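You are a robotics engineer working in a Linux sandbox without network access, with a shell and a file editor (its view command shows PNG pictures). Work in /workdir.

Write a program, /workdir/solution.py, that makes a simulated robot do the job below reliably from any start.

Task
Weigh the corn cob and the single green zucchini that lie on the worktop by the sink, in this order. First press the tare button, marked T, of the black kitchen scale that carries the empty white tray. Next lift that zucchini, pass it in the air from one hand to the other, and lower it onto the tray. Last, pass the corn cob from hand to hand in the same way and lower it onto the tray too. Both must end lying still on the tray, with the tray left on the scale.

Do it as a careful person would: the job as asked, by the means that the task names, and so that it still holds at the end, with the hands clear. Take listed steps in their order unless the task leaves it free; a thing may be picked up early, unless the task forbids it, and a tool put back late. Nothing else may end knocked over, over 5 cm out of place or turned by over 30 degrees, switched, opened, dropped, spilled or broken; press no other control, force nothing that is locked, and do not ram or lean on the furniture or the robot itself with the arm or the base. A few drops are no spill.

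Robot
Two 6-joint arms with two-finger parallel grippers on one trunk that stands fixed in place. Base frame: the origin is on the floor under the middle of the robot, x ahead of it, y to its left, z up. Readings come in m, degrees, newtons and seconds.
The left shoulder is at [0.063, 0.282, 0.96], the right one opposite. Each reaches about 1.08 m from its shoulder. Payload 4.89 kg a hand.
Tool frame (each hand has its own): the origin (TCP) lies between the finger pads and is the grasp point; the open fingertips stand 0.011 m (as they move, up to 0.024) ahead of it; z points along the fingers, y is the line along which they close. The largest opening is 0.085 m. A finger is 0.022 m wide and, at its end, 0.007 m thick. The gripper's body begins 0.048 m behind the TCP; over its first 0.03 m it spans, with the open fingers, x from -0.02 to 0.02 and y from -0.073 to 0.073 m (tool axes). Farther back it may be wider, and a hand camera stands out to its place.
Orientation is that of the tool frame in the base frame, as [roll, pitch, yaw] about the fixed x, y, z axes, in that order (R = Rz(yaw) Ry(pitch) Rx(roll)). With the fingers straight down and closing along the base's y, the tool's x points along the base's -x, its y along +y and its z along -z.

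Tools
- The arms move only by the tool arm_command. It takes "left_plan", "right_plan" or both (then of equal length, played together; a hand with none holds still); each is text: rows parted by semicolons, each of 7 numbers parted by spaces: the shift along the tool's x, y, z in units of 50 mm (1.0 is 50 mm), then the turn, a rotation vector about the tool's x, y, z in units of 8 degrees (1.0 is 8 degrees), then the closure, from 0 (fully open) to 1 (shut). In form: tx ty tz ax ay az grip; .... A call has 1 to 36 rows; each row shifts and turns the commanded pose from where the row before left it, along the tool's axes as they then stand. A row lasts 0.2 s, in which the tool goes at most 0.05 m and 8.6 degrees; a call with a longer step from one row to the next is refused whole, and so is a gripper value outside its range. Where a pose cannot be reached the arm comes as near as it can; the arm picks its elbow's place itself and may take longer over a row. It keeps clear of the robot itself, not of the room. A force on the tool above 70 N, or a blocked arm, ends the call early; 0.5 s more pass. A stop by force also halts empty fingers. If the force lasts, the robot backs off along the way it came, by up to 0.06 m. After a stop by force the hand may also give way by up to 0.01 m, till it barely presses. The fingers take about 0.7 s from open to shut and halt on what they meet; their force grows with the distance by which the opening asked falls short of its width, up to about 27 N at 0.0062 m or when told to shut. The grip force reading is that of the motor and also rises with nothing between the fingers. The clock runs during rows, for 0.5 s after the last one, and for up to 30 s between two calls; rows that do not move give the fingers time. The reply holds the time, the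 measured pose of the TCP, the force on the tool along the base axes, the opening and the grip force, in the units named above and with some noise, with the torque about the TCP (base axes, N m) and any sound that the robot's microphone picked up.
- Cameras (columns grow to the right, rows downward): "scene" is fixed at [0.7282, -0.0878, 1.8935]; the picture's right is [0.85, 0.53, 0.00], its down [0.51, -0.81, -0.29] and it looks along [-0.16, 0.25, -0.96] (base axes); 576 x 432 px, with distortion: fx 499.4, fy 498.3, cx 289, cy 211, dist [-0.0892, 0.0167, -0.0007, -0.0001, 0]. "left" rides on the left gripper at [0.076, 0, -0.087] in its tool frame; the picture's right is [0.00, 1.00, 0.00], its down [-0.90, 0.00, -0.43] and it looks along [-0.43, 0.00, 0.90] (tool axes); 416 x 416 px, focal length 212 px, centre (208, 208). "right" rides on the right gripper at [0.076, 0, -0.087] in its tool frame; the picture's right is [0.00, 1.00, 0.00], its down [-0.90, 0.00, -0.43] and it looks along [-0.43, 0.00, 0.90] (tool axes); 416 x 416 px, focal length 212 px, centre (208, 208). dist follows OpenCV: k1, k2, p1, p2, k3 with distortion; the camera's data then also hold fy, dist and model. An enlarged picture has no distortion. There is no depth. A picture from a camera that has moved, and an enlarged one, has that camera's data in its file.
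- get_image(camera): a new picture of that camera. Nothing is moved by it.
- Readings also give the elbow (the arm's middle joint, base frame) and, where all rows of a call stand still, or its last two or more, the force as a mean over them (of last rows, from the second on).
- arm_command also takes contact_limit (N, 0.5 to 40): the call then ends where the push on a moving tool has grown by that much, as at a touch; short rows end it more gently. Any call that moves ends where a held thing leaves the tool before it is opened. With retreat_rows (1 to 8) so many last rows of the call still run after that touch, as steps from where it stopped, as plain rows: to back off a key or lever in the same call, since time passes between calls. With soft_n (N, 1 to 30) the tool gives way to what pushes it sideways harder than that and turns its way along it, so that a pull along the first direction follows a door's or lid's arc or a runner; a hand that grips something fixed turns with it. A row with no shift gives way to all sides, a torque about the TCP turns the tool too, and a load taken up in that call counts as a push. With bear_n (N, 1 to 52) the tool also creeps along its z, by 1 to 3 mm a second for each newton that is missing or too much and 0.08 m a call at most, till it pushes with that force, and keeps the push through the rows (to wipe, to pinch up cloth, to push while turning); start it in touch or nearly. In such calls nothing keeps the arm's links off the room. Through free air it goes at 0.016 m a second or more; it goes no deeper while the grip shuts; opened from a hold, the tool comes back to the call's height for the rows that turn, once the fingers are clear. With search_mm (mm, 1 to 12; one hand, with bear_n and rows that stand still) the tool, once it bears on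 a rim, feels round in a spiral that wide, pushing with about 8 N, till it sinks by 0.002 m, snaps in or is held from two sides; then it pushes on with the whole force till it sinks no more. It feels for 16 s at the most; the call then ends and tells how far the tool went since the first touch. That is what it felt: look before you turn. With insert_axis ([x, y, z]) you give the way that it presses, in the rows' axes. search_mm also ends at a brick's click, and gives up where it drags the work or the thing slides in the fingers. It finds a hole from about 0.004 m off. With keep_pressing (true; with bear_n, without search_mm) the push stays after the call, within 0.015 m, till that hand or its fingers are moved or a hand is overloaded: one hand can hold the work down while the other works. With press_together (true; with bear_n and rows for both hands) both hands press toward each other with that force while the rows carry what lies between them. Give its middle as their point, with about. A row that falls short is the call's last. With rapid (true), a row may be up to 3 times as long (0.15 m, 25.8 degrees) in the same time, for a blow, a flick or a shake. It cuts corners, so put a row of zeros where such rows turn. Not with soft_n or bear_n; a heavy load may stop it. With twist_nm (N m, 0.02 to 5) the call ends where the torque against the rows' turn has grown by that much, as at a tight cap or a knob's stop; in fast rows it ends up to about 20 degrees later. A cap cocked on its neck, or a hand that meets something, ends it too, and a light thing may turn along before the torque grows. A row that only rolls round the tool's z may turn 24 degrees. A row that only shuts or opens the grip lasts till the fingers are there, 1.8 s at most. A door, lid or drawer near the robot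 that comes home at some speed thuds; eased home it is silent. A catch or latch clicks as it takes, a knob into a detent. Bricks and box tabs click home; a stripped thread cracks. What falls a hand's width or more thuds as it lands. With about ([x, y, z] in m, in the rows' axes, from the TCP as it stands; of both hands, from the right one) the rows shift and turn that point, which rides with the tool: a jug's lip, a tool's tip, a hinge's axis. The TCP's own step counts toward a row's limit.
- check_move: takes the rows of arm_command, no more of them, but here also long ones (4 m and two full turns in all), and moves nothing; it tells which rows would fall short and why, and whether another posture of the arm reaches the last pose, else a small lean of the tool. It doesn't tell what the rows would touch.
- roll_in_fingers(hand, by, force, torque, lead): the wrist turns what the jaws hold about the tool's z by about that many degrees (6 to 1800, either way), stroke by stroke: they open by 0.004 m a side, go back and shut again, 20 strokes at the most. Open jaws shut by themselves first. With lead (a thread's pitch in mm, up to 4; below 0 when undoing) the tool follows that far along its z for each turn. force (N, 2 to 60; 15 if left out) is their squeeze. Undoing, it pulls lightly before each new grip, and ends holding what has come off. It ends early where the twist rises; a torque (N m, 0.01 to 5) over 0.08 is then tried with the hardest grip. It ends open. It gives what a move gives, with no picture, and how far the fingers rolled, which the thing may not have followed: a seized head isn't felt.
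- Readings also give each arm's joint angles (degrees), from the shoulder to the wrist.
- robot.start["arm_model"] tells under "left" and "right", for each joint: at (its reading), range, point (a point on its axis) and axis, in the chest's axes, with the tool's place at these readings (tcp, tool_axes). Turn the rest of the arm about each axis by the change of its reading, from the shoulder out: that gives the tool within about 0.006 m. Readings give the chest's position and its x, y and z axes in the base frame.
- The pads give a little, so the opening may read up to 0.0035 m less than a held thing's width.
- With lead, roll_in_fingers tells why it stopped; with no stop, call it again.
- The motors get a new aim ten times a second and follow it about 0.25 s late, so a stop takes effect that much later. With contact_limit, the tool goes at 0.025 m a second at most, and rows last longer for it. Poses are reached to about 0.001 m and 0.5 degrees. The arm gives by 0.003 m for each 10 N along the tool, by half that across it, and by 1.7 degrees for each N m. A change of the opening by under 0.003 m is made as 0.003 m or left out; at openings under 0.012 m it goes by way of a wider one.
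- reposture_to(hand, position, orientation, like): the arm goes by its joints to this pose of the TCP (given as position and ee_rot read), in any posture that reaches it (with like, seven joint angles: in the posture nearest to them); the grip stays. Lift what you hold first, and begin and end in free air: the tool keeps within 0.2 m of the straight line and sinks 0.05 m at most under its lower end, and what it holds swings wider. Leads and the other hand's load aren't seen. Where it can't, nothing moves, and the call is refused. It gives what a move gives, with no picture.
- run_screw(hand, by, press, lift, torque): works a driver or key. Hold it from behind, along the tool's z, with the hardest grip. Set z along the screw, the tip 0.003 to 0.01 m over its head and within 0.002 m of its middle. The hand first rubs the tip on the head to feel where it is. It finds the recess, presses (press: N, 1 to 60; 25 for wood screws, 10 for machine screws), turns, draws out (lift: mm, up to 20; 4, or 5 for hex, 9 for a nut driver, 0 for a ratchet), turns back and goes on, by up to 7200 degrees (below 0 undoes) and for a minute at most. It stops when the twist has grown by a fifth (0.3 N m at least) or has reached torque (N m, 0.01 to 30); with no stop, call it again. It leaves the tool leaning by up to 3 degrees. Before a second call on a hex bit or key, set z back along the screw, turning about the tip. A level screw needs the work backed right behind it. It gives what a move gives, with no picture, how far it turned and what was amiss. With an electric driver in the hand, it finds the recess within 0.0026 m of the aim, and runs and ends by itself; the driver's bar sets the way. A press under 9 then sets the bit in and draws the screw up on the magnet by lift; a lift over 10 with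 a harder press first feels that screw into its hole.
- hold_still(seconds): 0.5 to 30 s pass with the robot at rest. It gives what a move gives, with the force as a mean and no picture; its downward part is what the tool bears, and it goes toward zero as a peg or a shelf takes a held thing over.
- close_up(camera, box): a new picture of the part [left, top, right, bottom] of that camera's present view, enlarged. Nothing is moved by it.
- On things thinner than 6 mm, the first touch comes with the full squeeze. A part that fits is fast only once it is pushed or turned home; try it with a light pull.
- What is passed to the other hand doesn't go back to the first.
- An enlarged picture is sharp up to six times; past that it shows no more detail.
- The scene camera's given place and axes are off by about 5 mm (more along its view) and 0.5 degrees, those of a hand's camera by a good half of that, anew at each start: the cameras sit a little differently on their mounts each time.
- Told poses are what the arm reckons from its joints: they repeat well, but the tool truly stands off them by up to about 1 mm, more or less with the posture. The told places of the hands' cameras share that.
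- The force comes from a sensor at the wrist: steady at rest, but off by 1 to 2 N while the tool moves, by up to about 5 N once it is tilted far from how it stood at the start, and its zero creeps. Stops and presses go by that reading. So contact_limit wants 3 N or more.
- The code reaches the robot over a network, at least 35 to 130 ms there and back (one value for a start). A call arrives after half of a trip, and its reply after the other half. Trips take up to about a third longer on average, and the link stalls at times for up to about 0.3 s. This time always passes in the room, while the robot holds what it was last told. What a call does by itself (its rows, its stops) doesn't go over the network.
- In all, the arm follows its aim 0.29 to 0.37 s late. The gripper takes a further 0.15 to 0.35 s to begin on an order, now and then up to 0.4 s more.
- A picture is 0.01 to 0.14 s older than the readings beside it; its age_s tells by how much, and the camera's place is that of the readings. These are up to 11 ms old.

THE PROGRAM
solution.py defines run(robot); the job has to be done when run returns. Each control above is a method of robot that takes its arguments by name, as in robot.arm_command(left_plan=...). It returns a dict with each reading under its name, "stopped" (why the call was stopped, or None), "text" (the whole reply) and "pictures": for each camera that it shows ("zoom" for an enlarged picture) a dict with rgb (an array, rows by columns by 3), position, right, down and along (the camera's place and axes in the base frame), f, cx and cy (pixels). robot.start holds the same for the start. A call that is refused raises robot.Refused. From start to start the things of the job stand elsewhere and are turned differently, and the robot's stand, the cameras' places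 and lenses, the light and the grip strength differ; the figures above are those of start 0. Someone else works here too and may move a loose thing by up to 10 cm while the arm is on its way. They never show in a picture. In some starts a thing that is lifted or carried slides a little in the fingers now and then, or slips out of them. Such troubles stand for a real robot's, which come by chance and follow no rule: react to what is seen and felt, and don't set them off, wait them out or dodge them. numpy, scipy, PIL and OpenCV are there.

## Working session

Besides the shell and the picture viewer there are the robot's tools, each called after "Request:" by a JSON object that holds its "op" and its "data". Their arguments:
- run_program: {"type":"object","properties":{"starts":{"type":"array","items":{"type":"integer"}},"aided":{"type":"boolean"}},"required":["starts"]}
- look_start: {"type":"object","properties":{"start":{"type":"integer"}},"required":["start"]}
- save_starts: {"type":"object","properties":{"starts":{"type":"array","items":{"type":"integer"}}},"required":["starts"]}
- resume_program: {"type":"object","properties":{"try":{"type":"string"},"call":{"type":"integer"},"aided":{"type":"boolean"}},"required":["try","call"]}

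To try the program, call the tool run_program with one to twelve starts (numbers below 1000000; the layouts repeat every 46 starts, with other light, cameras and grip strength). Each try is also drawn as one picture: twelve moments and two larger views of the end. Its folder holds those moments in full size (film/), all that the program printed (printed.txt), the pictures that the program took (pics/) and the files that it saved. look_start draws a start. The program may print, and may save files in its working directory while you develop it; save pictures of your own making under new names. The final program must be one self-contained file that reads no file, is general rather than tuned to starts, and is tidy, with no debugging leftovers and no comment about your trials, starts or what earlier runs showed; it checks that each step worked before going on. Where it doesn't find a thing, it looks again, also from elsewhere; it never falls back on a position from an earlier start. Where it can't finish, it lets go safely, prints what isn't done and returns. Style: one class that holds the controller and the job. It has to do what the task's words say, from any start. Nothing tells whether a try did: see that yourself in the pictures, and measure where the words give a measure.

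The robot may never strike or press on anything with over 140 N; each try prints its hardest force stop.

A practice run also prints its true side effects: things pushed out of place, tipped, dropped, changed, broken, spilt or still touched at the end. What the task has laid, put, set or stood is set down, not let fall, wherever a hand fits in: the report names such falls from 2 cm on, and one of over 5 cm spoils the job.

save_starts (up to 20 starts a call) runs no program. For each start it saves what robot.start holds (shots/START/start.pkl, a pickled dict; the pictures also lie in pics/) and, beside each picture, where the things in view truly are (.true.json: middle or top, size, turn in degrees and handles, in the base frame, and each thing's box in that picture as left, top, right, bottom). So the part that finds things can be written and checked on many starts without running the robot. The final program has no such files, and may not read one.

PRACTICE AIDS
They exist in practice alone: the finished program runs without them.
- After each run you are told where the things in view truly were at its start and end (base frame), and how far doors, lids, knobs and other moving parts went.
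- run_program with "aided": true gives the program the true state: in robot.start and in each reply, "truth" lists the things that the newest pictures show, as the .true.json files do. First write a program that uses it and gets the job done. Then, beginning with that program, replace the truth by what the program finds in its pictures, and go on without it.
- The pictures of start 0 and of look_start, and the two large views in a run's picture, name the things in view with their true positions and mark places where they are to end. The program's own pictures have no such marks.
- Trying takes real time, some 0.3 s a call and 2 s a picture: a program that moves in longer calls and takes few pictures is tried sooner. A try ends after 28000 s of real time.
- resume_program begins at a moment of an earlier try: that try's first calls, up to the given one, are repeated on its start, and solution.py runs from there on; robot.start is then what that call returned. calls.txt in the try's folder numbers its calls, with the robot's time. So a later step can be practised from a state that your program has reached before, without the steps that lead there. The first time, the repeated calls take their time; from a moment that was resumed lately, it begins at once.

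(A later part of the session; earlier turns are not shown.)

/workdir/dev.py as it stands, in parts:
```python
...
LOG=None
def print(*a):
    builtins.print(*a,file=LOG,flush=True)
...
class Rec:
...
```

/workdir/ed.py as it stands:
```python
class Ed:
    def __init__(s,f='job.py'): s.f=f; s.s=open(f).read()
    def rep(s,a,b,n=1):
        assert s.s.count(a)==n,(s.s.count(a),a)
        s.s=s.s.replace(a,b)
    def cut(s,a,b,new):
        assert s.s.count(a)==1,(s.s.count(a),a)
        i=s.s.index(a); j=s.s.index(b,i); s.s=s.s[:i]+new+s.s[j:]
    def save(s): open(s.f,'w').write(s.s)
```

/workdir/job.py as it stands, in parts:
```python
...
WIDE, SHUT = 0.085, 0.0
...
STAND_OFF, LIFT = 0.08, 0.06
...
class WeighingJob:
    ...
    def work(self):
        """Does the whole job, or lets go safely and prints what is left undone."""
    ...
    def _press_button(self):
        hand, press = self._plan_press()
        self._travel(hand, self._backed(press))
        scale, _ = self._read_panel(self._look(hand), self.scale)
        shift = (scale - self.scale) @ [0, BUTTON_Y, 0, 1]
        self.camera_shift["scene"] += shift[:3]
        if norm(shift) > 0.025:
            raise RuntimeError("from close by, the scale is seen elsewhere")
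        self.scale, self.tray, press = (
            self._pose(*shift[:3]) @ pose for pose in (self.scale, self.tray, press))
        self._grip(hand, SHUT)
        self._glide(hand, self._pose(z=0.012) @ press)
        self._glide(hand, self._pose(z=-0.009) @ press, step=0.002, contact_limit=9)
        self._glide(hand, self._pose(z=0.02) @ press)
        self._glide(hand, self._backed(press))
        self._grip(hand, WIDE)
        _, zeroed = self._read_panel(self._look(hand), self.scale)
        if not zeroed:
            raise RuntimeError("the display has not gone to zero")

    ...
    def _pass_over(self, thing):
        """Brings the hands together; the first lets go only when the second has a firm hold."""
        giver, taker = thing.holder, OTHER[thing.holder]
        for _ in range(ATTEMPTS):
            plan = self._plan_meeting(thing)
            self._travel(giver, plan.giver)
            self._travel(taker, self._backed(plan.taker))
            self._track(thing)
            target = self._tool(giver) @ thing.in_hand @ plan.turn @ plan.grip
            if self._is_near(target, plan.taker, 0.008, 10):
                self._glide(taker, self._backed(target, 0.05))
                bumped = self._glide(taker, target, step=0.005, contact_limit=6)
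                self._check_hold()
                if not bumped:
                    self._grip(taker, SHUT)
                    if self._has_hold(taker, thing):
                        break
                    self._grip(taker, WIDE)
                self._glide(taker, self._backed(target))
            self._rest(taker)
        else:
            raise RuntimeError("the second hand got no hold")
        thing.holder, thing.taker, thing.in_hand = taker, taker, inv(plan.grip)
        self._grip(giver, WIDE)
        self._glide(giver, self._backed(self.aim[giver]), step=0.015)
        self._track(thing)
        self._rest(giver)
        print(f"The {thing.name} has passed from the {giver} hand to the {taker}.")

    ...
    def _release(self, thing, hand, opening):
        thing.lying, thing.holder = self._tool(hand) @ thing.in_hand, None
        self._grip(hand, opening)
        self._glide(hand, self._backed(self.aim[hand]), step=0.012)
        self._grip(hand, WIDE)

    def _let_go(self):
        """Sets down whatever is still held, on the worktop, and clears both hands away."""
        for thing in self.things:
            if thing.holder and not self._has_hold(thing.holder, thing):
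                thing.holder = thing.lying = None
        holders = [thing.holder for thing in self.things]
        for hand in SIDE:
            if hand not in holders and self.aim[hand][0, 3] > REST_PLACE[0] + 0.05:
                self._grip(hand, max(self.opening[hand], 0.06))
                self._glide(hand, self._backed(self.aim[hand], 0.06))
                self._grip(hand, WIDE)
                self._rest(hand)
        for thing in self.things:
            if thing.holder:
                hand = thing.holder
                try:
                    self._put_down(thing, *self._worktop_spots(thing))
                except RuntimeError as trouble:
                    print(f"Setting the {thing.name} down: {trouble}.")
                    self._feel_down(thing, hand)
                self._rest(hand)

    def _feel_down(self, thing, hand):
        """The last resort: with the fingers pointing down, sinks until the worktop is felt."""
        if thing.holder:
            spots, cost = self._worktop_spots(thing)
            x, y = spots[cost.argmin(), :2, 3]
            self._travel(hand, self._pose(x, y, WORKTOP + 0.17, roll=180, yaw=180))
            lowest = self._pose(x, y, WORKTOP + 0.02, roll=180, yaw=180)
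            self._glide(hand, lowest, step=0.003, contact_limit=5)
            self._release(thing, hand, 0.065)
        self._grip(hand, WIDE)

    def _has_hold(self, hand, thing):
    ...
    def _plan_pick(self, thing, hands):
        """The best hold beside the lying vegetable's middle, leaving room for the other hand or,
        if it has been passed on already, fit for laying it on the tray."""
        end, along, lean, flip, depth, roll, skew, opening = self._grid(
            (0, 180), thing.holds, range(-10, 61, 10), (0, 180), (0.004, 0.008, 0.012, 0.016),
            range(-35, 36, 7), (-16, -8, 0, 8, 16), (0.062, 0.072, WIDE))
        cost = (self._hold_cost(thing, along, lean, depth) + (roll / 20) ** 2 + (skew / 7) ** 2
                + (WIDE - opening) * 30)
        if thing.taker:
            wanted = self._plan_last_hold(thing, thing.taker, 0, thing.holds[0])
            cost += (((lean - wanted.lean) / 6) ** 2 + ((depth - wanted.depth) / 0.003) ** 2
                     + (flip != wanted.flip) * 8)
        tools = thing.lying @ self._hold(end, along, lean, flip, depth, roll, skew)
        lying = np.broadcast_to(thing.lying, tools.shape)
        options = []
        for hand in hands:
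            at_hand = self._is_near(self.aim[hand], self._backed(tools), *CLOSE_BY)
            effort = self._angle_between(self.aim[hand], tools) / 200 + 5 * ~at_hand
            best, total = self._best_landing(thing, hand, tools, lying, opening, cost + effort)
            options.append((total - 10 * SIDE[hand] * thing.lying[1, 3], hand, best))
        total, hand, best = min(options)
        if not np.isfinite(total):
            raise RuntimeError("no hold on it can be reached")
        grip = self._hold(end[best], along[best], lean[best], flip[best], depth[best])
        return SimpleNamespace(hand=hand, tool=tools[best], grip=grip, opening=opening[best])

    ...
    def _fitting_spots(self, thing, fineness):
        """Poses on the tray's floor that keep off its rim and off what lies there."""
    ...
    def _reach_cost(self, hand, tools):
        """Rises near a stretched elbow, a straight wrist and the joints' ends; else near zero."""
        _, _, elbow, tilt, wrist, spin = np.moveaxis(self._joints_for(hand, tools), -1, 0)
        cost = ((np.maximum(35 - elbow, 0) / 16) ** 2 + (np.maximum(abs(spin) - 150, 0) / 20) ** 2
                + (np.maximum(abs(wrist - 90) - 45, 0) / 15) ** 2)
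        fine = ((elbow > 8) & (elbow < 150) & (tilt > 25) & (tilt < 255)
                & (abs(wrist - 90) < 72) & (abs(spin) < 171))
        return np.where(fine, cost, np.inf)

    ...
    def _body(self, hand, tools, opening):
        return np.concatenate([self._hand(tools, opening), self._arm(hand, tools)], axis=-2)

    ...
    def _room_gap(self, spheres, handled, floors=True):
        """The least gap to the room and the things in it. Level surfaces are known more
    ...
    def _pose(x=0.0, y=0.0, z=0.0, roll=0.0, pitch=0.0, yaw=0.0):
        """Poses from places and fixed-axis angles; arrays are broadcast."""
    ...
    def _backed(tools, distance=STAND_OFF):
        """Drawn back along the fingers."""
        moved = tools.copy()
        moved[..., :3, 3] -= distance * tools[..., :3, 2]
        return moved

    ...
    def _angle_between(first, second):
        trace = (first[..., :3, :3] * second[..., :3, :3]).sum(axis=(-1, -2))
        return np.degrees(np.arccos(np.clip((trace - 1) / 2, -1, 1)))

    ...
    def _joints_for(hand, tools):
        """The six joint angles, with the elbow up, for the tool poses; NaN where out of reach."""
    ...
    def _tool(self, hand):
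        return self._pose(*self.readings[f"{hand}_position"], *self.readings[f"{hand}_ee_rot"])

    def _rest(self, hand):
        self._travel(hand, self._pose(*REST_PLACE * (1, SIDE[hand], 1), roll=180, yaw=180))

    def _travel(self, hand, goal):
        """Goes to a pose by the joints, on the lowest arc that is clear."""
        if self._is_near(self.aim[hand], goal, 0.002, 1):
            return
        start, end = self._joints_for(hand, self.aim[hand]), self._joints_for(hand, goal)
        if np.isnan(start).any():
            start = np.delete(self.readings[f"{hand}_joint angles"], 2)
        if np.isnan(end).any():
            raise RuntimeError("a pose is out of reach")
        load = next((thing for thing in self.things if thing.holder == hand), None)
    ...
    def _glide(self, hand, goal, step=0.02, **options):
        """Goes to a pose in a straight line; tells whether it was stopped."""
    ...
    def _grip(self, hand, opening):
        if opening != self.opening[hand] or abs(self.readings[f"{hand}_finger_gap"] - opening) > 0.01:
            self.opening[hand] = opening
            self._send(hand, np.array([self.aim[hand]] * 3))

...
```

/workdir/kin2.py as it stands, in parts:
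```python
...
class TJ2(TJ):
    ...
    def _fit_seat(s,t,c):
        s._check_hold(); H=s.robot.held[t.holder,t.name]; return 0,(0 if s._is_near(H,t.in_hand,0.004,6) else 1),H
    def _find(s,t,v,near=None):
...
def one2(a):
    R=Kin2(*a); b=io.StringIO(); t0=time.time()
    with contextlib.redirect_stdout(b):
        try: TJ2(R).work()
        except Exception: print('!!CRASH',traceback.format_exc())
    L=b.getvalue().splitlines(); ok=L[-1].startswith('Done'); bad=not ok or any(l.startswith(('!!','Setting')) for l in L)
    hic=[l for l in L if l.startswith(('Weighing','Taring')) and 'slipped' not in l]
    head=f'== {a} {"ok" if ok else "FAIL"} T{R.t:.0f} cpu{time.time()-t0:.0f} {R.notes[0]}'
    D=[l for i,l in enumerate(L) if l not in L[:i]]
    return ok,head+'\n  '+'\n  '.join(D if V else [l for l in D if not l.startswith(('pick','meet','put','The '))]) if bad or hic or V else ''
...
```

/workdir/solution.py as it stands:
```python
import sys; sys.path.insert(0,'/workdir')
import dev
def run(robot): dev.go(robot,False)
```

```bash
cd /workdir && python - <<'E'
from ed import Ed
e=Ed('kin2.py')
e.rep("H=s.robot.held[t.holder,t.name]; return","H=s.robot.held[t.holder,t.name]@P(roll=np.arange(0,360,0.5)); H=H[s._angle_between(H,t.in_hand).argmin()]; return")
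e.save()
E
export OMP_NUM_THREADS=1; time python kin2.py n 0:100
```

```text
== (6, 'n') FAIL T23 cpu2 tray [ 0.9  -0.07] [1.09 0.17] y-117 [ 1.09 -0.18] y-77
  Weighing the zucchini: no hold on it can be reached.
  Giving up: the zucchini could not be put on the tray.
  Not done: weighing the zucchini; weighing the corn cob.
== (25, 'n') FAIL T141 cpu7 tray [0.89 0.15] [0.62 0.28] y132 [ 1.   -0.12] y81
  !!BAD JOINTS left [ 14.  58.  12.  72. 100. -99.] [ 14.  nan  nan  nan 100. -99.]
  !!BAD JOINTS left [ 14.  nan  nan  nan 100. -99.] [ 14.  nan  nan  nan 100. -99.]
  !!CRASH Traceback (most recent call last):
    File "/workdir/kin2.py", line 75, in one2
      try: TJ2(R).work()
           ~~~~~~~~~~~^^
    File "/workdir/job.py", line 94, in work
      self._weigh(thing)
      ~~~~~~~~~~~^^^^^^^
    File "/workdir/job.py", line 155, in _weigh
      self._let_go()
      ~~~~~~~~~~~~^^
    File "/workdir/job.py", line 283, in _let_go
      self._rest(hand)
      ~~~~~~~~~~^^^^^^
    File "/workdir/job.py", line 820, in _rest
      self._travel(hand, self._pose(*REST_PLACE * (1, SIDE[hand], 1), roll=180, yaw=180))
      ~~~~~~~~~~~~^^^^^^^^^^^^^^^^^^^^^^^^^^^^^^^^^^^^^^^^^^^^^^^^^^^^^^^^^^^^^^^^^^^^^^^
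    File "/workdir/job.py", line 852, in _travel
      options = [(*cost(arc(rise, late), rise), rise, late) for rise in (0, 2, 4, 7, 11, 16, 22)
                   ~~~~^^^^^^^^^^^^^^^^^^^^^^^
    File "/workdir/job.py", line 848, in cost
      gap = np.minimum(self._room_gap(body, load), self._gap_between(body, other))
                       ~~~~~~~~~~~~~~^^^^^^^^^^^^
    File "/workdir/job.py", line 667, in _room_gap
      gap = np.minimum(gap, self.clutter.query(centres, distance_upper_bound=0.12)[0] + 0.004)
                            ~~~~~~~~~~~~~~~~~~^^^^^^^^^^^^^^^^^^^^^^^^^^^^^^^^^^^^
    File "scipy/spatial/_ckdtree.pyx", line 794, in scipy.spatial._ckdtree.cKDTree.query
  ValueError: 'x' must be finite, check for nan or inf values
  
== (28, 'n') FAIL T152 cpu7 tray [0.89 0.15] [1.04 0.42] y12 [ 0.64 -0.06] y-45
  !!BAD JOINTS left [ 13.  61.   7.  71. 100.  73.] [ 13.  nan  nan  nan 100.  73.]
  !!BAD JOINTS left [ 13.  nan  nan  nan 100.  73.] [ 13.  nan  nan  nan 100.  73.]
  !!CRASH Traceback (most recent call last):
    File "/workdir/kin2.py", line 75, in one2
      try: TJ2(R).work()
           ~~~~~~~~~~~^^
    File "/workdir/job.py", line 94, in work
      self._weigh(thing)
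      ~~~~~~~~~~~^^^^^^^
    File "/workdir/job.py", line 155, in _weigh
      self._let_go()
      ~~~~~~~~~~~~^^
    File "/workdir/job.py", line 283, in _let_go
      self._rest(hand)
      ~~~~~~~~~~^^^^^^
    File "/workdir/job.py", line 820, in _rest
      self._travel(hand, self._pose(*REST_PLACE * (1, SIDE[hand], 1), roll=180, yaw=180))
      ~~~~~~~~~~~~^^^^^^^^^^^^^^^^^^^^^^^^^^^^^^^^^^^^^^^^^^^^^^^^^^^^^^^^^^^^^^^^^^^^^^^
    File "/workdir/job.py", line 852, in _travel
      options = [(*cost(arc(rise, late), rise), rise, late) for rise in (0, 2, 4, 7, 11, 16, 22)
                   ~~~~^^^^^^^^^^^^^^^^^^^^^^^
    File "/workdir/job.py", line 848, in cost
      gap = np.minimum(self._room_gap(body, load), self._gap_between(body, other))
                       ~~~~~~~~~~~~~~^^^^^^^^^^^^
    File "/workdir/job.py", line 667, in _room_gap
      gap = np.minimum(gap, self.clutter.query(centres, distance_upper_bound=0.12)[0] + 0.004)
                            ~~~~~~~~~~~~~~~~~~^^^^^^^^^^^^^^^^^^^^^^^^^^^^^^^^^^^^
    File "scipy/spatial/_ckdtree.pyx", line 794, in scipy.spatial._ckdtree.cKDTree.query
  ValueError: 'x' must be finite, check for nan or inf values
  
== (41, 'n') FAIL T84 cpu6 tray [0.89 0.15] [0.97 0.45] y122 [ 1.07 -0.12] y-85
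  Weighing the corn cob: no hold on it can be reached.
  Giving up: the corn cob could not be put on the tray.
  Not done: weighing the corn cob.
== (47, 'n') FAIL T163 cpu7 tray [0.89 0.17] [1.08 0.33] y72 [ 1.03 -0.01] y65
  !!BAD JOINTS left [  12.   59.    9.   71.   99. -109.] [  12.   nan   nan   nan   99. -108.]
  !!BAD JOINTS left [  12.   nan   nan   nan   99. -108.] [  12.   nan   nan   nan   99. -108.]
  !!CRASH Traceback (most recent call last):
    File "/workdir/kin2.py", line 75, in one2
      try: TJ2(R).work()
           ~~~~~~~~~~~^^
    File "/workdir/job.py", line 94, in work
      self._weigh(thing)
      ~~~~~~~~~~~^^^^^^^
    File "/workdir/job.py", line 155, in _weigh
      self._let_go()
      ~~~~~~~~~~~~^^
    File "/workdir/job.py", line 283, in _let_go
      self._rest(hand)
      ~~~~~~~~~~^^^^^^
    File "/workdir/job.py", line 820, in _rest
      self._travel(hand, self._pose(*REST_PLACE * (1, SIDE[hand], 1), roll=180, yaw=180))
      ~~~~~~~~~~~~^^^^^^^^^^^^^^^^^^^^^^^^^^^^^^^^^^^^^^^^^^^^^^^^^^^^^^^^^^^^^^^^^^^^^^^
    File "/workdir/job.py", line 852, in _travel
      options = [(*cost(arc(rise, late), rise), rise, late) for rise in (0, 2, 4, 7, 11, 16, 22)
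                   ~~~~^^^^^^^^^^^^^^^^^^^^^^^
    File "/workdir/job.py", line 848, in cost
      gap = np.minimum(self._room_gap(body, load), self._gap_between(body, other))
                       ~~~~~~~~~~~~~~^^^^^^^^^^^^
    File "/workdir/job.py", line 667, in _room_gap
      gap = np.minimum(gap, self.clutter.query(centres, distance_upper_bound=0.12)[0] + 0.004)
                            ~~~~~~~~~~~~~~~~~~^^^^^^^^^^^^^^^^^^^^^^^^^^^^^^^^^^^^
    File "scipy/spatial/_ckdtree.pyx", line 794, in scipy.spatial._ckdtree.cKDTree.query
  ValueError: 'x' must be finite, check for nan or inf values
  
== (64, 'n') FAIL T141 cpu7 tray [0.89 0.15] [0.64 0.47] y-159 [ 1.02 -0.14] y-39
  !!BAD JOINTS left [ 14.  58.  12.  72. 100. -99.] [ 14.  nan  nan  nan 100. -99.]
  !!BAD JOINTS left [ 14.  nan  nan  nan 100. -99.] [ 14.  nan  nan  nan 100. -99.]
  !!CRASH Traceback (most recent call last):
    File "/workdir/kin2.py", line 75, in one2
      try: TJ2(R).work()
           ~~~~~~~~~~~^^
    File "/workdir/job.py", line 94, in work
      self._weigh(thing)
      ~~~~~~~~~~~^^^^^^^
    File "/workdir/job.py", line 155, in _weigh
      self._let_go()
      ~~~~~~~~~~~~^^
    File "/workdir/job.py", line 283, in _let_go
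      self._rest(hand)
      ~~~~~~~~~~^^^^^^
    File "/workdir/job.py", line 820, in _rest
      self._travel(hand, self._pose(*REST_PLACE * (1, SIDE[hand], 1), roll=180, yaw=180))
      ~~~~~~~~~~~~^^^^^^^^^^^^^^^^^^^^^^^^^^^^^^^^^^^^^^^^^^^^^^^^^^^^^^^^^^^^^^^^^^^^^^^
    File "/workdir/job.py", line 852, in _travel
      options = [(*cost(arc(rise, late), rise), rise, late) for rise in (0, 2, 4, 7, 11, 16, 22)
                   ~~~~^^^^^^^^^^^^^^^^^^^^^^^
    File "/workdir/job.py", line 848, in cost
      gap = np.minimum(self._room_gap(body, load), self._gap_between(body, other))
                       ~~~~~~~~~~~~~~^^^^^^^^^^^^
    File "/workdir/job.py", line 667, in _room_gap
      gap = np.minimum(gap, self.clutter.query(centres, distance_upper_bound=0.12)[0] + 0.004)
                            ~~~~~~~~~~~~~~~~~~^^^^^^^^^^^^^^^^^^^^^^^^^^^^^^^^^^^^
    File "scipy/spatial/_ckdtree.pyx", line 794, in scipy.spatial._ckdtree.cKDTree.query
  ValueError: 'x' must be finite, check for nan or inf values
  
== (70, 'n') FAIL T147 cpu7 tray [0.89 0.15] [0.62 0.43] y84 [ 0.63 -0.06] y61
  !!BAD JOINTS left [ 14.  60.   7.  69. 100. -99.] [ 14.  nan  nan  nan 100. -99.]
  !!BAD JOINTS left [ 14.  nan  nan  nan 100. -99.] [ 14.  nan  nan  nan 100. -99.]
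  !!CRASH Traceback (most recent call last):
    File "/workdir/kin2.py", line 75, in one2
      try: TJ2(R).work()
           ~~~~~~~~~~~^^
    File "/workdir/job.py", line 94, in work
      self._weigh(thing)
      ~~~~~~~~~~~^^^^^^^
    File "/workdir/job.py", line 155, in _weigh
      self._let_go()
      ~~~~~~~~~~~~^^
    File "/workdir/job.py", line 283, in _let_go
      self._rest(hand)
      ~~~~~~~~~~^^^^^^
    File "/workdir/job.py", line 820, in _rest
      self._travel(hand, self._pose(*REST_PLACE * (1, SIDE[hand], 1), roll=180, yaw=180))
      ~~~~~~~~~~~~^^^^^^^^^^^^^^^^^^^^^^^^^^^^^^^^^^^^^^^^^^^^^^^^^^^^^^^^^^^^^^^^^^^^^^^
    File "/workdir/job.py", line 852, in _travel
      options = [(*cost(arc(rise, late), rise), rise, late) for rise in (0, 2, 4, 7, 11, 16, 22)
                   ~~~~^^^^^^^^^^^^^^^^^^^^^^^
    File "/workdir/job.py", line 848, in cost
      gap = np.minimum(self._room_gap(body, load), self._gap_between(body, other))
                       ~~~~~~~~~~~~~~^^^^^^^^^^^^
    File "/workdir/job.py", line 667, in _room_gap
      gap = np.minimum(gap, self.clutter.query(centres, distance_upper_bound=0.12)[0] + 0.004)
                            ~~~~~~~~~~~~~~~~~~^^^^^^^^^^^^^^^^^^^^^^^^^^^^^^^^^^^^
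    File "scipy/spatial/_ckdtree.pyx", line 794, in scipy.spatial._ckdtree.cKDTree.query
  ValueError: 'x' must be finite, check for nan or inf values
  
== (75, 'n') FAIL T146 cpu8 tray [0.89 0.15] [0.69 0.4 ] y-114 [ 0.72 -0.06] y154
  !!BAD JOINTS left [ 14.  60.   7.  69. 100. -99.] [ 14.  nan  nan  nan 100. -99.]
  !!BAD JOINTS left [ 14.  nan  nan  nan 100. -99.] [ 14.  nan  nan  nan 100. -99.]
  !!CRASH Traceback (most recent call last):
    File "/workdir/kin2.py", line 75, in one2
      try: TJ2(R).work()
           ~~~~~~~~~~~^^
    File "/workdir/job.py", line 94, in work
      self._weigh(thing)
      ~~~~~~~~~~~^^^^^^^
    File "/workdir/job.py", line 155, in _weigh
      self._let_go()
      ~~~~~~~~~~~~^^
    File "/workdir/job.py", line 283, in _let_go
      self._rest(hand)
      ~~~~~~~~~~^^^^^^
    File "/workdir/job.py", line 820, in _rest
      self._travel(hand, self._pose(*REST_PLACE * (1, SIDE[hand], 1), roll=180, yaw=180))
      ~~~~~~~~~~~~^^^^^^^^^^^^^^^^^^^^^^^^^^^^^^^^^^^^^^^^^^^^^^^^^^^^^^^^^^^^^^^^^^^^^^^
    File "/workdir/job.py", line 852, in _travel
      options = [(*cost(arc(rise, late), rise), rise, late) for rise in (0, 2, 4, 7, 11, 16, 22)
                   ~~~~^^^^^^^^^^^^^^^^^^^^^^^
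    File "/workdir/job.py", line 848, in cost
      gap = np.minimum(self._room_gap(body, load), self._gap_between(body, other))
                       ~~~~~~~~~~~~~~^^^^^^^^^^^^
    File "/workdir/job.py", line 667, in _room_gap
      gap = np.minimum(gap, self.clutter.query(centres, distance_upper_bound=0.12)[0] + 0.004)
                            ~~~~~~~~~~~~~~~~~~^^^^^^^^^^^^^^^^^^^^^^^^^^^^^^^^^^^^
    File "scipy/spatial/_ckdtree.pyx", line 794, in scipy.spatial._ckdtree.cKDTree.query
  ValueError: 'x' must be finite, check for nan or inf values
  
== (76, 'n') FAIL T23 cpu2 tray [ 0.89 -0.06] [1.09 0.19] y-100 [ 0.66 -0.28] y-158
  Weighing the zucchini: no hold on it can be reached.
  Giving up: the zucchini could not be put on the tray.
  Not done: weighing the zucchini; weighing the corn cob.
== (84, 'n') FAIL T137 cpu7 tray [0.89 0.15] [1.05 0.42] y-42 [ 0.72 -0.05] y150
  !!BAD JOINTS left [ 13.  61.   7.  71. 100.  73.] [ 13.  nan  nan  nan 100.  73.]
  !!BAD JOINTS left [ 13.  nan  nan  nan 100.  73.] [ 13.  nan  nan  nan 100.  73.]
  !!CRASH Traceback (most recent call last):
    File "/workdir/kin2.py", line 75, in one2
      try: TJ2(R).work()
           ~~~~~~~~~~~^^
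    File "/workdir/job.py", line 94, in work
      self._weigh(thing)
      ~~~~~~~~~~~^^^^^^^
    File "/workdir/job.py", line 155, in _weigh
      self._let_go()
      ~~~~~~~~~~~~^^
    File "/workdir/job.py", line 283, in _let_go
      self._rest(hand)
      ~~~~~~~~~~^^^^^^
    File "/workdir/job.py", line 820, in _rest
      self._travel(hand, self._pose(*REST_PLACE * (1, SIDE[hand], 1), roll=180, yaw=180))
      ~~~~~~~~~~~~^^^^^^^^^^^^^^^^^^^^^^^^^^^^^^^^^^^^^^^^^^^^^^^^^^^^^^^^^^^^^^^^^^^^^^^
    File "/workdir/job.py", line 852, in _travel
      options = [(*cost(arc(rise, late), rise), rise, late) for rise in (0, 2, 4, 7, 11, 16, 22)
                   ~~~~^^^^^^^^^^^^^^^^^^^^^^^
    File "/workdir/job.py", line 848, in cost
      gap = np.minimum(self._room_gap(body, load), self._gap_between(body, other))
                       ~~~~~~~~~~~~~~^^^^^^^^^^^^
    File "/workdir/job.py", line 667, in _room_gap
      gap = np.minimum(gap, self.clutter.query(centres, distance_upper_bound=0.12)[0] + 0.004)
                            ~~~~~~~~~~~~~~~~~~^^^^^^^^^^^^^^^^^^^^^^^^^^^^^^^^^^^^
    File "scipy/spatial/_ckdtree.pyx", line 794, in scipy.spatial._ckdtree.cKDTree.query
  ValueError: 'x' must be finite, check for nan or inf values
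  
== (90, 'n') FAIL T147 cpu7 tray [0.89 0.15] [0.95 0.36] y151 [ 1.03 -0.05] y0
  !!BAD JOINTS left [ 13.  60.   7.  69. 100. -99.] [ 13.  nan  nan  nan 100. -99.]
  !!BAD JOINTS left [ 13.  nan  nan  nan 100. -99.] [ 13.  nan  nan  nan 100. -99.]
  !!CRASH Traceback (most recent call last):
    File "/workdir/kin2.py", line 75, in one2
      try: TJ2(R).work()
           ~~~~~~~~~~~^^
    File "/workdir/job.py", line 94, in work
      self._weigh(thing)
      ~~~~~~~~~~~^^^^^^^
    File "/workdir/job.py", line 155, in _weigh
      self._let_go()
      ~~~~~~~~~~~~^^
    File "/workdir/job.py", line 283, in _let_go
      self._rest(hand)
      ~~~~~~~~~~^^^^^^
    File "/workdir/job.py", line 820, in _rest
      self._travel(hand, self._pose(*REST_PLACE * (1, SIDE[hand], 1), roll=180, yaw=180))
      ~~~~~~~~~~~~^^^^^^^^^^^^^^^^^^^^^^^^^^^^^^^^^^^^^^^^^^^^^^^^^^^^^^^^^^^^^^^^^^^^^^^
    File "/workdir/job.py", line 852, in _travel
      options = [(*cost(arc(rise, late), rise), rise, late) for rise in (0, 2, 4, 7, 11, 16, 22)
                   ~~~~^^^^^^^^^^^^^^^^^^^^^^^
    File "/workdir/job.py", line 848, in cost
      gap = np.minimum(self._room_gap(body, load), self._gap_between(body, other))
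                       ~~~~~~~~~~~~~~^^^^^^^^^^^^
    File "/workdir/job.py", line 667, in _room_gap
      gap = np.minimum(gap, self.clutter.query(centres, distance_upper_bound=0.12)[0] + 0.004)
                            ~~~~~~~~~~~~~~~~~~^^^^^^^^^^^^^^^^^^^^^^^^^^^^^^^^^^^^
    File "scipy/spatial/_ckdtree.pyx", line 794, in scipy.spatial._ckdtree.cKDTree.query
  ValueError: 'x' must be finite, check for nan or inf values
  
89 of 100
real	5m19.251s
user	10m23.956s
sys	0m8.313s
```

```bash
cd /workdir && python - <<'E'
from ed import Ed
e=Ed()
e.rep("range(-35, 36, 7), (-16, -8, 0, 8, 16), (0.062, 0.072, WIDE))","range(-35, 36, 7), (-36, -26, -16, -8, 0, 8, 16, 26, 36), (0.062, 0.072, WIDE))")
e.rep('''        self._glide(hand, self._backed(press))
        self._grip(hand, WIDE)''','''        self._glide(hand, self._backed(press))
        self._grip(hand, WIDE)''')
e.rep('''                    self._grip(taker, WIDE)
                self._glide(taker, self._backed(target))
''','''                    self._grip(taker, WIDE)
                self._back_off(taker)
''')
e.rep('''        self._glide(giver, self._backed(self.aim[giver]), step=0.015)
''','''        self._back_off(giver)
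''')
e.rep('''        self._glide(hand, self._backed(self.aim[hand]), step=0.012)
        self._grip(hand, WIDE)
''','''        self._back_off(hand)
        self._grip(hand, WIDE)
        self._rest(hand)
''')
e.rep('''                self._glide(hand, self._backed(self.aim[hand], 0.06))
''','''                self._back_off(hand)
''')
e.rep('''                    self._feel_down(thing, hand)
                self._rest(hand)
''','''                    self._feel_down(thing, hand)
''')
e.rep('''            self._release(thing, hand, 0.065)
        self._grip(hand, WIDE)
''','''            self._release(thing, hand, 0.065)
''')
e.rep('''    def _travel(self, hand, goal):
''','''    def _back_off(self, hand):
        """Draws the hand back along its fingers, as far as the arm's reach allows."""
        goals = [self._backed(self.aim[hand], share * STAND_OFF) for share in (1, 0.85, 0.7, 0.5, 0.25)]
        goals = [goal for goal in goals if self._joints_for(hand, goal)[2] > 5]
        if goals:
            self._glide(hand, goals[0], step=0.012)

    def _travel(self, hand, goal):
''')
e.rep("cost = ((np.maximum(35 - elbow, 0) / 16) ** 2 +","cost = ((np.maximum(35 - elbow, 0) / 14) ** 3 +")
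e.rep("fine = ((elbow > 8)","fine = ((elbow > 10)")
e.save()
e=Ed('kin2.py')
e.rep("traceback.format_exc()","traceback.format_exc(limit=-3).replace('\\n',' ')[:600]")
e.save()
E
export OMP_NUM_THREADS=1; time V=0 python kin2.py n 6 25 28 41 47 64 70 75 76 84 90;  V=1 python kin2.py n 6 41 76
```

```text
== (6, 'n') FAIL T99 cpu8 tray [ 0.9  -0.07] [1.09 0.17] y-117 [ 1.09 -0.18] y-77
  Weighing the corn cob: no hold on it can be reached.
  Giving up: the corn cob could not be put on the tray.
  Not done: weighing the corn cob.
== (76, 'n') FAIL T23 cpu3 tray [ 0.89 -0.06] [1.09 0.19] y-100 [ 0.66 -0.28] y-158
  Weighing the zucchini: no hold on it can be reached.
  Giving up: the zucchini could not be put on the tray.
  Not done: weighing the zucchini; weighing the corn cob.
9 of 11
== (6, 'n') FAIL T99 cpu8 tray [ 0.9  -0.07] [1.09 0.17] y-117 [ 1.09 -0.18] y-77
  The scale is tared.
  pick l s22 d16 lean21 roll21 skew33 camI op 0.085 el13 c5.1 0.2s
  meet [ 0.84 -0.    1.02] yaw45 turn60 c1.3 0.9s
  The zucchini has passed from the left hand to the right.
  put [ 0.036 -0.04   0.953] yaw75 s-18 d9 lean25 roll-5 skew-0 camO el39 c2.2 0.1s
  The zucchini lies on the tray.
  Weighing the corn cob: no hold on it can be reached.
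  Giving up: the corn cob could not be put on the tray.
  Not done: weighing the corn cob.
== (41, 'n') ok T154 cpu9 tray [0.89 0.15] [0.97 0.45] y122 [ 1.07 -0.12] y-85
  The scale is tared.
  pick l s22 d8 lean20 roll0 skew0 camO op 0.085 el36 c0.1 0.2s
  meet [0.84 0.   1.02] yaw75 turn15 c0.2 1.4s
  The zucchini has passed from the left hand to the right.
  put [ 0.024 -0.06   0.953] yaw60 s-21 d9 lean40 roll-0 skew-0 camI el44 c1.3 0.1s
  The zucchini lies on the tray.
  pick r s26 d16 lean27 roll-20 skew-24 camO op 0.085 el18 c2.1 0.2s
  meet [ 0.78 -0.    1.02] yaw-30 turn-60 c1.1 0.3s
  The corn cob has passed from the right hand to the left.
  put [-0.03   0.01   0.955] yaw-105 s-12 d4 lean10 roll0 skew0 camO el40 c0.4 0.1s
  The corn cob lies on the tray.
  Done: the zucchini and the corn cob lie still on the tared scale's tray.
== (76, 'n') FAIL T23 cpu3 tray [ 0.89 -0.06] [1.09 0.19] y-100 [ 0.66 -0.28] y-158
  The scale is tared.
  Weighing the zucchini: no hold on it can be reached.
  Giving up: the zucchini could not be put on the tray.
  Not done: weighing the zucchini; weighing the corn cob.
1 of 3
real	0m45.061s
user	1m25.665s
sys	0m1.819s
```

```bash
cd /workdir && export OMP_NUM_THREADS=1; time python kin2.py wd 100:200 | cut -c1-260
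```

```text
Still running in the background as job /tmp/bash_jobs.1000/30cc7ae4bc9a (pid 3454).
```

```bash
cat /tmp/bash_jobs.1000/30cc7ae4bc9a/stdout | head -150
```

```text
== (100, 'wd') FAIL T95 cpu10 tray [0.89 0.21] [1.09 0.44] y-76 [1.06 0.07] y68
  **slide zucchini right [ 3.0000e-03 -1.1465e+01  5.0000e-03]
  Weighing the corn cob: no hold on it can be reached.
  Giving up: the corn cob could not be put on the tray.
  Not done: weighing the corn cob.
== (118, 'wd') FAIL T22 cpu3 tray [ 0.89 -0.12] [1.07 0.03] y78 [ 0.66 -0.23] y-115
  Weighing the zucchini: no hold on it can be reached.
  Giving up: the zucchini could not be put on the tray.
  Not done: weighing the zucchini; weighing the corn cob.
== (120, 'wd') ok T243 cpu18 tray [0.89 0.12] [0.65 0.26] y-125 [ 0.64 -0.07] y124
  **slide zucchini right [ 0.0000e+00 -2.3741e+01 -6.0000e-03]
  **slide zucchini right [ 7.0000e-03 -2.1278e+01  7.0000e-03]
  Weighing the zucchini: no place for it can be reached.
  **slip zucchini right from [ 0.69 -0.34  0.99] to [ 0.676 -0.344  0.932] y164
  Weighing the zucchini: the zucchini has slipped out of the hand.
  Done: the zucchini and the corn cob lie still on the tared scale's tray.
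== (130, 'wd') FAIL T95 cpu6 tray [ 0.86 -0.02] [0.66 0.14] y147 [ 0.98 -0.21] y3
  **slip zucchini left from [0.66 0.14 0.97] to [0.646 0.135 0.932] y120
  Weighing the zucchini: the zucchini has slipped out of the hand.
  **slip zucchini right from [ 0.85 -0.03  1.05] to [ 0.851 -0.042  0.953] y168
  Weighing the zucchini: the tray has no room for the corn cob.
  Giving up: the zucchini could not be put on the tray.
  Not done: weighing the zucchini; weighing the corn cob.
== (132, 'wd') FAIL T93 cpu9 tray [0.89 0.03] [1.01 0.3 ] y-42 [ 1.07 -0.04] y105
  **slide zucchini left [ 0.006  5.89  -0.007]
  Weighing the corn cob: no hold on it can be reached.
  Giving up: the corn cob could not be put on the tray.
  Not done: weighing the corn cob.
== (134, 'wd') ok T239 cpu23 tray [0.89 0.21] [0.77 0.49] y-90 [0.91 0.  ] y14
  **slip zucchini left from [0.86 0.17 1.04] to [0.842 0.197 0.953] y-80
  Weighing the zucchini: the zucchini has slipped out of the hand.
  **slip zucchini right from [0.88 0.04 1.06] to [0.85  0.039 0.97 ] y-37
  Weighing the zucchini: no hold on it can be reached.
  **slide zucchini right [ 3.0000e-03 -2.2777e+01 -7.0000e-03]
  Done: the zucchini and the corn cob lie still on the tared scale's tray.
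== (190, 'wd') FAIL T104 cpu11 tray [0.89 0.12] [0.66 0.45] y-125 [ 1.08 -0.03] y108
  **slide zucchini right [0.008 1.112 0.006]
  Weighing the corn cob: no hold on it can be reached.
  Giving up: the corn cob could not be put on the tray.
  Not done: weighing the corn cob.
95 of 100
```

```bash
cd /workdir && grep -n "_room_gap(" job.py && python - <<'E'
from ed import Ed
e=Ed()
e.rep("def _room_gap(self, spheres, handled, floors=True):","def _room_gap(self, spheres, *ignored, floors=True):")
e.rep("            if thing is not handled and thing.lying is not None:\n                gap =","            if thing.lying is not None and not any(thing is other for other in ignored):\n                gap =")
e.rep("self._body(hand, self._pose(z=0.004) @ tools[i], SHUT), None)))","self._body(hand, self._pose(z=0.004) @ tools[i], SHUT))))")
e.rep("self._room_gap(body, None)","self._room_gap(body)")
e.rep("def _fitting_spots(self, thing, fineness):","def _fitting_spots(self, thing, fineness, *ignored):")
e.rep("thing.spheres), thing, floors=False) - 0.008)","thing.spheres), thing, *ignored, floors=False) - 0.008)")
e.rep("*self._fitting_spots(later, 1))","*self._fitting_spots(later, 1, thing))")
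e.rep("batch=150, limit=9000","batch=150, limit=24000")
e.save()
E
export OMP_NUM_THREADS=1; V=1 python kin2.py wd 130 134; (timeout 560 python kin2.py swd 200:280 | cut -c1-260)
```

```text
337:            best, total = self._cheapest(cost, lambda i: self._gap_cost(self._room_gap(
444:            gaps = [self._room_gap(body, thing) - 0.015 for body in bodies]
445:            gaps += [self._room_gap(self._carry(sites[site[i]], thing.spheres), thing) - 0.02]
470:            gap = np.minimum(self._room_gap(body, None), self._gap_between(body, other))
497:        gap = np.minimum(margin, self._room_gap(self._carry(
526:        gap = self._room_gap(self._carry(spots, thing.spheres), thing, floors=False)
539:                gaps += [self._room_gap(body, thing), 1.5 * self._gap_to(thing, lying[i], body)]
540:            gaps.append(self._room_gap(self._hand(tools[i], 1.9 * thing.radius), thing))
649:    def _room_gap(self, spheres, handled, floors=True):
854:            gap = np.minimum(self._room_gap(body, load), self._gap_between(body, other))
== (130, 'wd') ok T229 cpu24 tray [ 0.86 -0.02] [0.66 0.14] y147 [ 0.98 -0.21] y3
  The scale is tared.
  pick l s-22 d4 lean-0 roll0 skew-0 camI op 0.085 el84 c0.2 0.4s
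  **slip zucchini left from [0.66 0.14 0.97] to [0.646 0.135 0.932] y120
  Weighing the zucchini: the zucchini has slipped out of the hand.
  pick l s-22 d4 lean-0 roll0 skew-0 camI op 0.085 el86 c0.2 0.4s
  meet [ 0.78 -0.    1.02] yaw165 turn-75 c1.1 1.6s
  The zucchini has passed from the left hand to the right.
  put [ 0.036 -0.04   0.953] yaw-105 s22 d9 lean10 roll5 skew0 camI el36 c1.0 0.1s
  **slip zucchini right from [ 0.85 -0.03  1.05] to [ 0.851 -0.042  0.953] y168
  put [ 0.036 -0.04   0.953] yaw-105 s22 d8 lean10 roll5 skew0 camI el37 c1.0 0.1s
  **slip zucchini right from [ 0.85 -0.05  1.02] to [ 0.826 -0.038  0.953] y176
  The zucchini lies on the tray.
  pick r s-26 d16 lean10 roll28 skew0 camO op 0.085 el33 c0.2 0.7s
  meet [0.78 0.   1.02] yaw30 turn-60 c0.8 0.4s
  The corn cob has passed from the right hand to the left.
  put [-0.03   0.01   0.955] yaw82 s16 d4 lean25 roll-0 skew-0 camI el41 c0.1 0.1s
  The corn cob lies on the tray.
  Done: the zucchini and the corn cob lie still on the tared scale's tray.
== (134, 'wd') ok T270 cpu38 tray [0.89 0.21] [0.77 0.49] y-90 [0.91 0.  ] y14
  The scale is tared.
  pick l s-22 d4 lean0 roll0 skew0 camO op 0.085 el78 c0.2 0.3s
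  meet [0.84 0.   1.02] yaw-120 turn-30 c0.3 2.0s
  **slip zucchini left from [0.86 0.17 1.04] to [0.842 0.197 0.953] y-80
  Weighing the zucchini: the zucchini has slipped out of the hand.
  pick l s22 d8 lean-10 roll-7 skew0 camI op 0.085 el42 c1.0 0.5s
  meet [0.84 0.   1.02] yaw-15 turn90 c1.2 2.0s
  The zucchini has passed from the left hand to the right.
  put [ 0.024 -0.06   0.953] yaw60 s-23 d9 lean40 roll-0 skew0 camI el33 c1.2 0.1s
  **slip zucchini right from [0.88 0.04 1.06] to [0.85  0.039 0.97 ] y-37
  Weighing the zucchini: the fingers closed on nothing.
  **slide zucchini right [ 3.0000e-03 -2.2777e+01 -7.0000e-03]
  put [-0.036 -0.06   0.957] yaw105 s-26 d10 lean17 roll-20 skew-0 camO el31 c5.9 0.1s
  The zucchini lies on the tray.
  pick r s-26 d4 lean20 roll0 skew0 camO op 0.085 el42 c0.0 0.4s
  meet [0.84 0.   1.02] yaw15 turn-75 c0.8 0.4s
  The corn cob has passed from the right hand to the left.
  put [0.006 0.02  0.955] yaw112 s18 d4 lean10 roll-0 skew0 camI el47 c0.0 0.1s
  The corn cob lies on the tray.
  Done: the zucchini and the corn cob lie still on the tared scale's tray.
2 of 2
Still running in the background as job /tmp/bash_jobs.1000/05c49df6dd8e (pid 3507).
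```

```bash
tail -n +50 /tmp/bash_jobs.1000/05c49df6dd8e/stdout | head -150
```

```text
  Done: the zucchini and the corn cob lie still on the tared scale's tray.
2 of 2
== (208, 'swd') FAIL T119 cpu12 tray [0.98 0.03] [1.12 0.33] y-48 [ 1.14 -0.22] y72
  **slide zucchini left [ 1.0000e-03 -1.0922e+01  1.1000e-02]
  **slide zucchini right [ 8.000e-03 -6.231e+00  3.000e-03]
  Weighing the corn cob: no hold on it can be reached.
  Giving up: the corn cob could not be put on the tray.
  Not done: weighing the corn cob.
== (229, 'swd') FAIL T23 cpu7 tray [ 0.89 -0.06] [ 1.03 -0.06] y100 [ 1.12 -0.3 ] y-68
  Weighing the zucchini: no hold on it can be reached.
  Giving up: the zucchini could not be put on the tray.
  Not done: weighing the zucchini; weighing the corn cob.
== (231, 'swd') FAIL T126 cpu16 tray [0.89 0.08] [0.59 0.4 ] y52 [ 1.12 -0.11] y113
  **slide zucchini left [ 6.0000e-03 -1.0555e+01  1.0000e-03]
  **slide zucchini left [ 0.008 -4.123  0.005]
  **slip zucchini left from [ 0.78 -0.    1.04] to [ 0.793 -0.007  0.966] y-5
  Weighing the zucchini: the zucchini has slipped out of the hand.
  Weighing the corn cob: no hold on it can be reached.
  Giving up: the corn cob could not be put on the tray.
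  Not done: weighing the corn cob.
== (239, 'swd') FAIL T162 cpu21 tray [ 0.85 -0.07] [0.8  0.19] y122 [ 1.12 -0.2 ] y-82
  **slip zucchini right from [ 0.84 -0.04  1.04] to [ 0.842 -0.021  0.953] y155
  Weighing the zucchini: the zucchini has slipped out of the hand.
  **slide zucchini right [ 0.008 -1.297 -0.002]
  **slip zucchini right from [ 0.86 -0.06  1.04] to [ 0.874 -0.025  0.953] y-85
  Weighing the corn cob: no hold on it can be reached.
  Giving up: the corn cob could not be put on the tray.
  Not done: weighing the corn cob.
== (273, 'swd') FAIL T102 cpu13 tray [0.79 0.03] [1.09 0.32] y-49 [ 1.11 -0.04] y-48
  **slide zucchini right [ 0.008 -7.517 -0.011]
  **slide zucchini right [6.0000e-03 1.3389e+01 6.0000e-03]
  Weighing the corn cob: no hold on it can be reached.
  Giving up: the corn cob could not be put on the tray.
  Not done: weighing the corn cob.
```

```bash
cd /workdir && kill -- -$(cat /tmp/bash_jobs.1000/05c49df6dd8e/pid) 2>/dev/null; cat >> dev.py <<'E'
class Faulty(Dev):
    """Injects practice faults: drops, loosened grips and wrong first sightings."""
    MODE='d'
    def __init__(s,r):
        super().__init__(r); s.rng=np.random.default_rng(int(abs(np.sum(r.start['pictures']['scene']['position']))*1e6)%100003+s.SEED)
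        s.when={t.name:int(s.rng.integers(3)) for t in s.things}; s.count={t.name:0 for t in s.things}; s.moved=set()
    def _send(s,hand,poses,**o):
        t=next((t for t in s.things if t.holder==hand),None)
        lift=len(poses)>3 and poses[-1][2,3]>s.aim[hand][2,3]+0.04
        if t and not o and (len(poses)>11 or lift) and s.MODE in 'dw':
            s.count[t.name]+=1
            if s.count[t.name]-1==s.when[t.name]:
                k=int(s.rng.integers(len(poses)//2,len(poses)-2)); g=s.readings[hand+'_finger_gap']
                super()._send(hand,poses[:k]); print('**FAULT',s.MODE,t.name,hand,s._tool(hand)[:3,3].round(3))
                if s.MODE=='d':
                    s.opening[hand]=0.075; super()._send(hand,np.array([s.aim[hand]]*4))
                    s.opening[hand]=0; super()._send(hand,np.array([s.aim[hand]]*4))
                else:
                    s.opening[hand]=g+s.LOOSE; super()._send(hand,np.array([s.aim[hand]]*2))
                    s.opening[hand]=0; super()._send(hand,np.array([s.aim[hand]]*3))
                poses=poses[k:]
        return super()._send(hand,poses,**o)
    def _pick_up(s,t):
        if s.MODE=='s' and t.name not in s.moved:
            s.moved.add(t.name); a=s.rng.uniform(0,7); d=s.rng.uniform(0.05,0.1)
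            t.lying=P(d*np.cos(a),d*np.sin(a))@t.lying@P(yaw=s.rng.uniform(-40,40)); print('**FAULT s',t.name,t.lying[:3,3].round(3))
        super()._pick_up(t)
def faulty(robot,mode,seed=0,loose=0.001):
    global LOG; LOG=open('log.txt','w')
    Faulty.MODE,Faulty.SEED,Faulty.LOOSE=mode,seed,loose; J=Faulty(Rec(robot))
    try: J.work()
    finally: pickle.dump(J.data,open('data.pkl','wb'))
E
sed -i 's/def run(robot).*/def run(robot): dev.faulty(robot,"d")/' solution.py; cat solution.py
```

```text
import sys; sys.path.insert(0,'/workdir')
import dev
def run(robot): dev.faulty(robot,"d")
```

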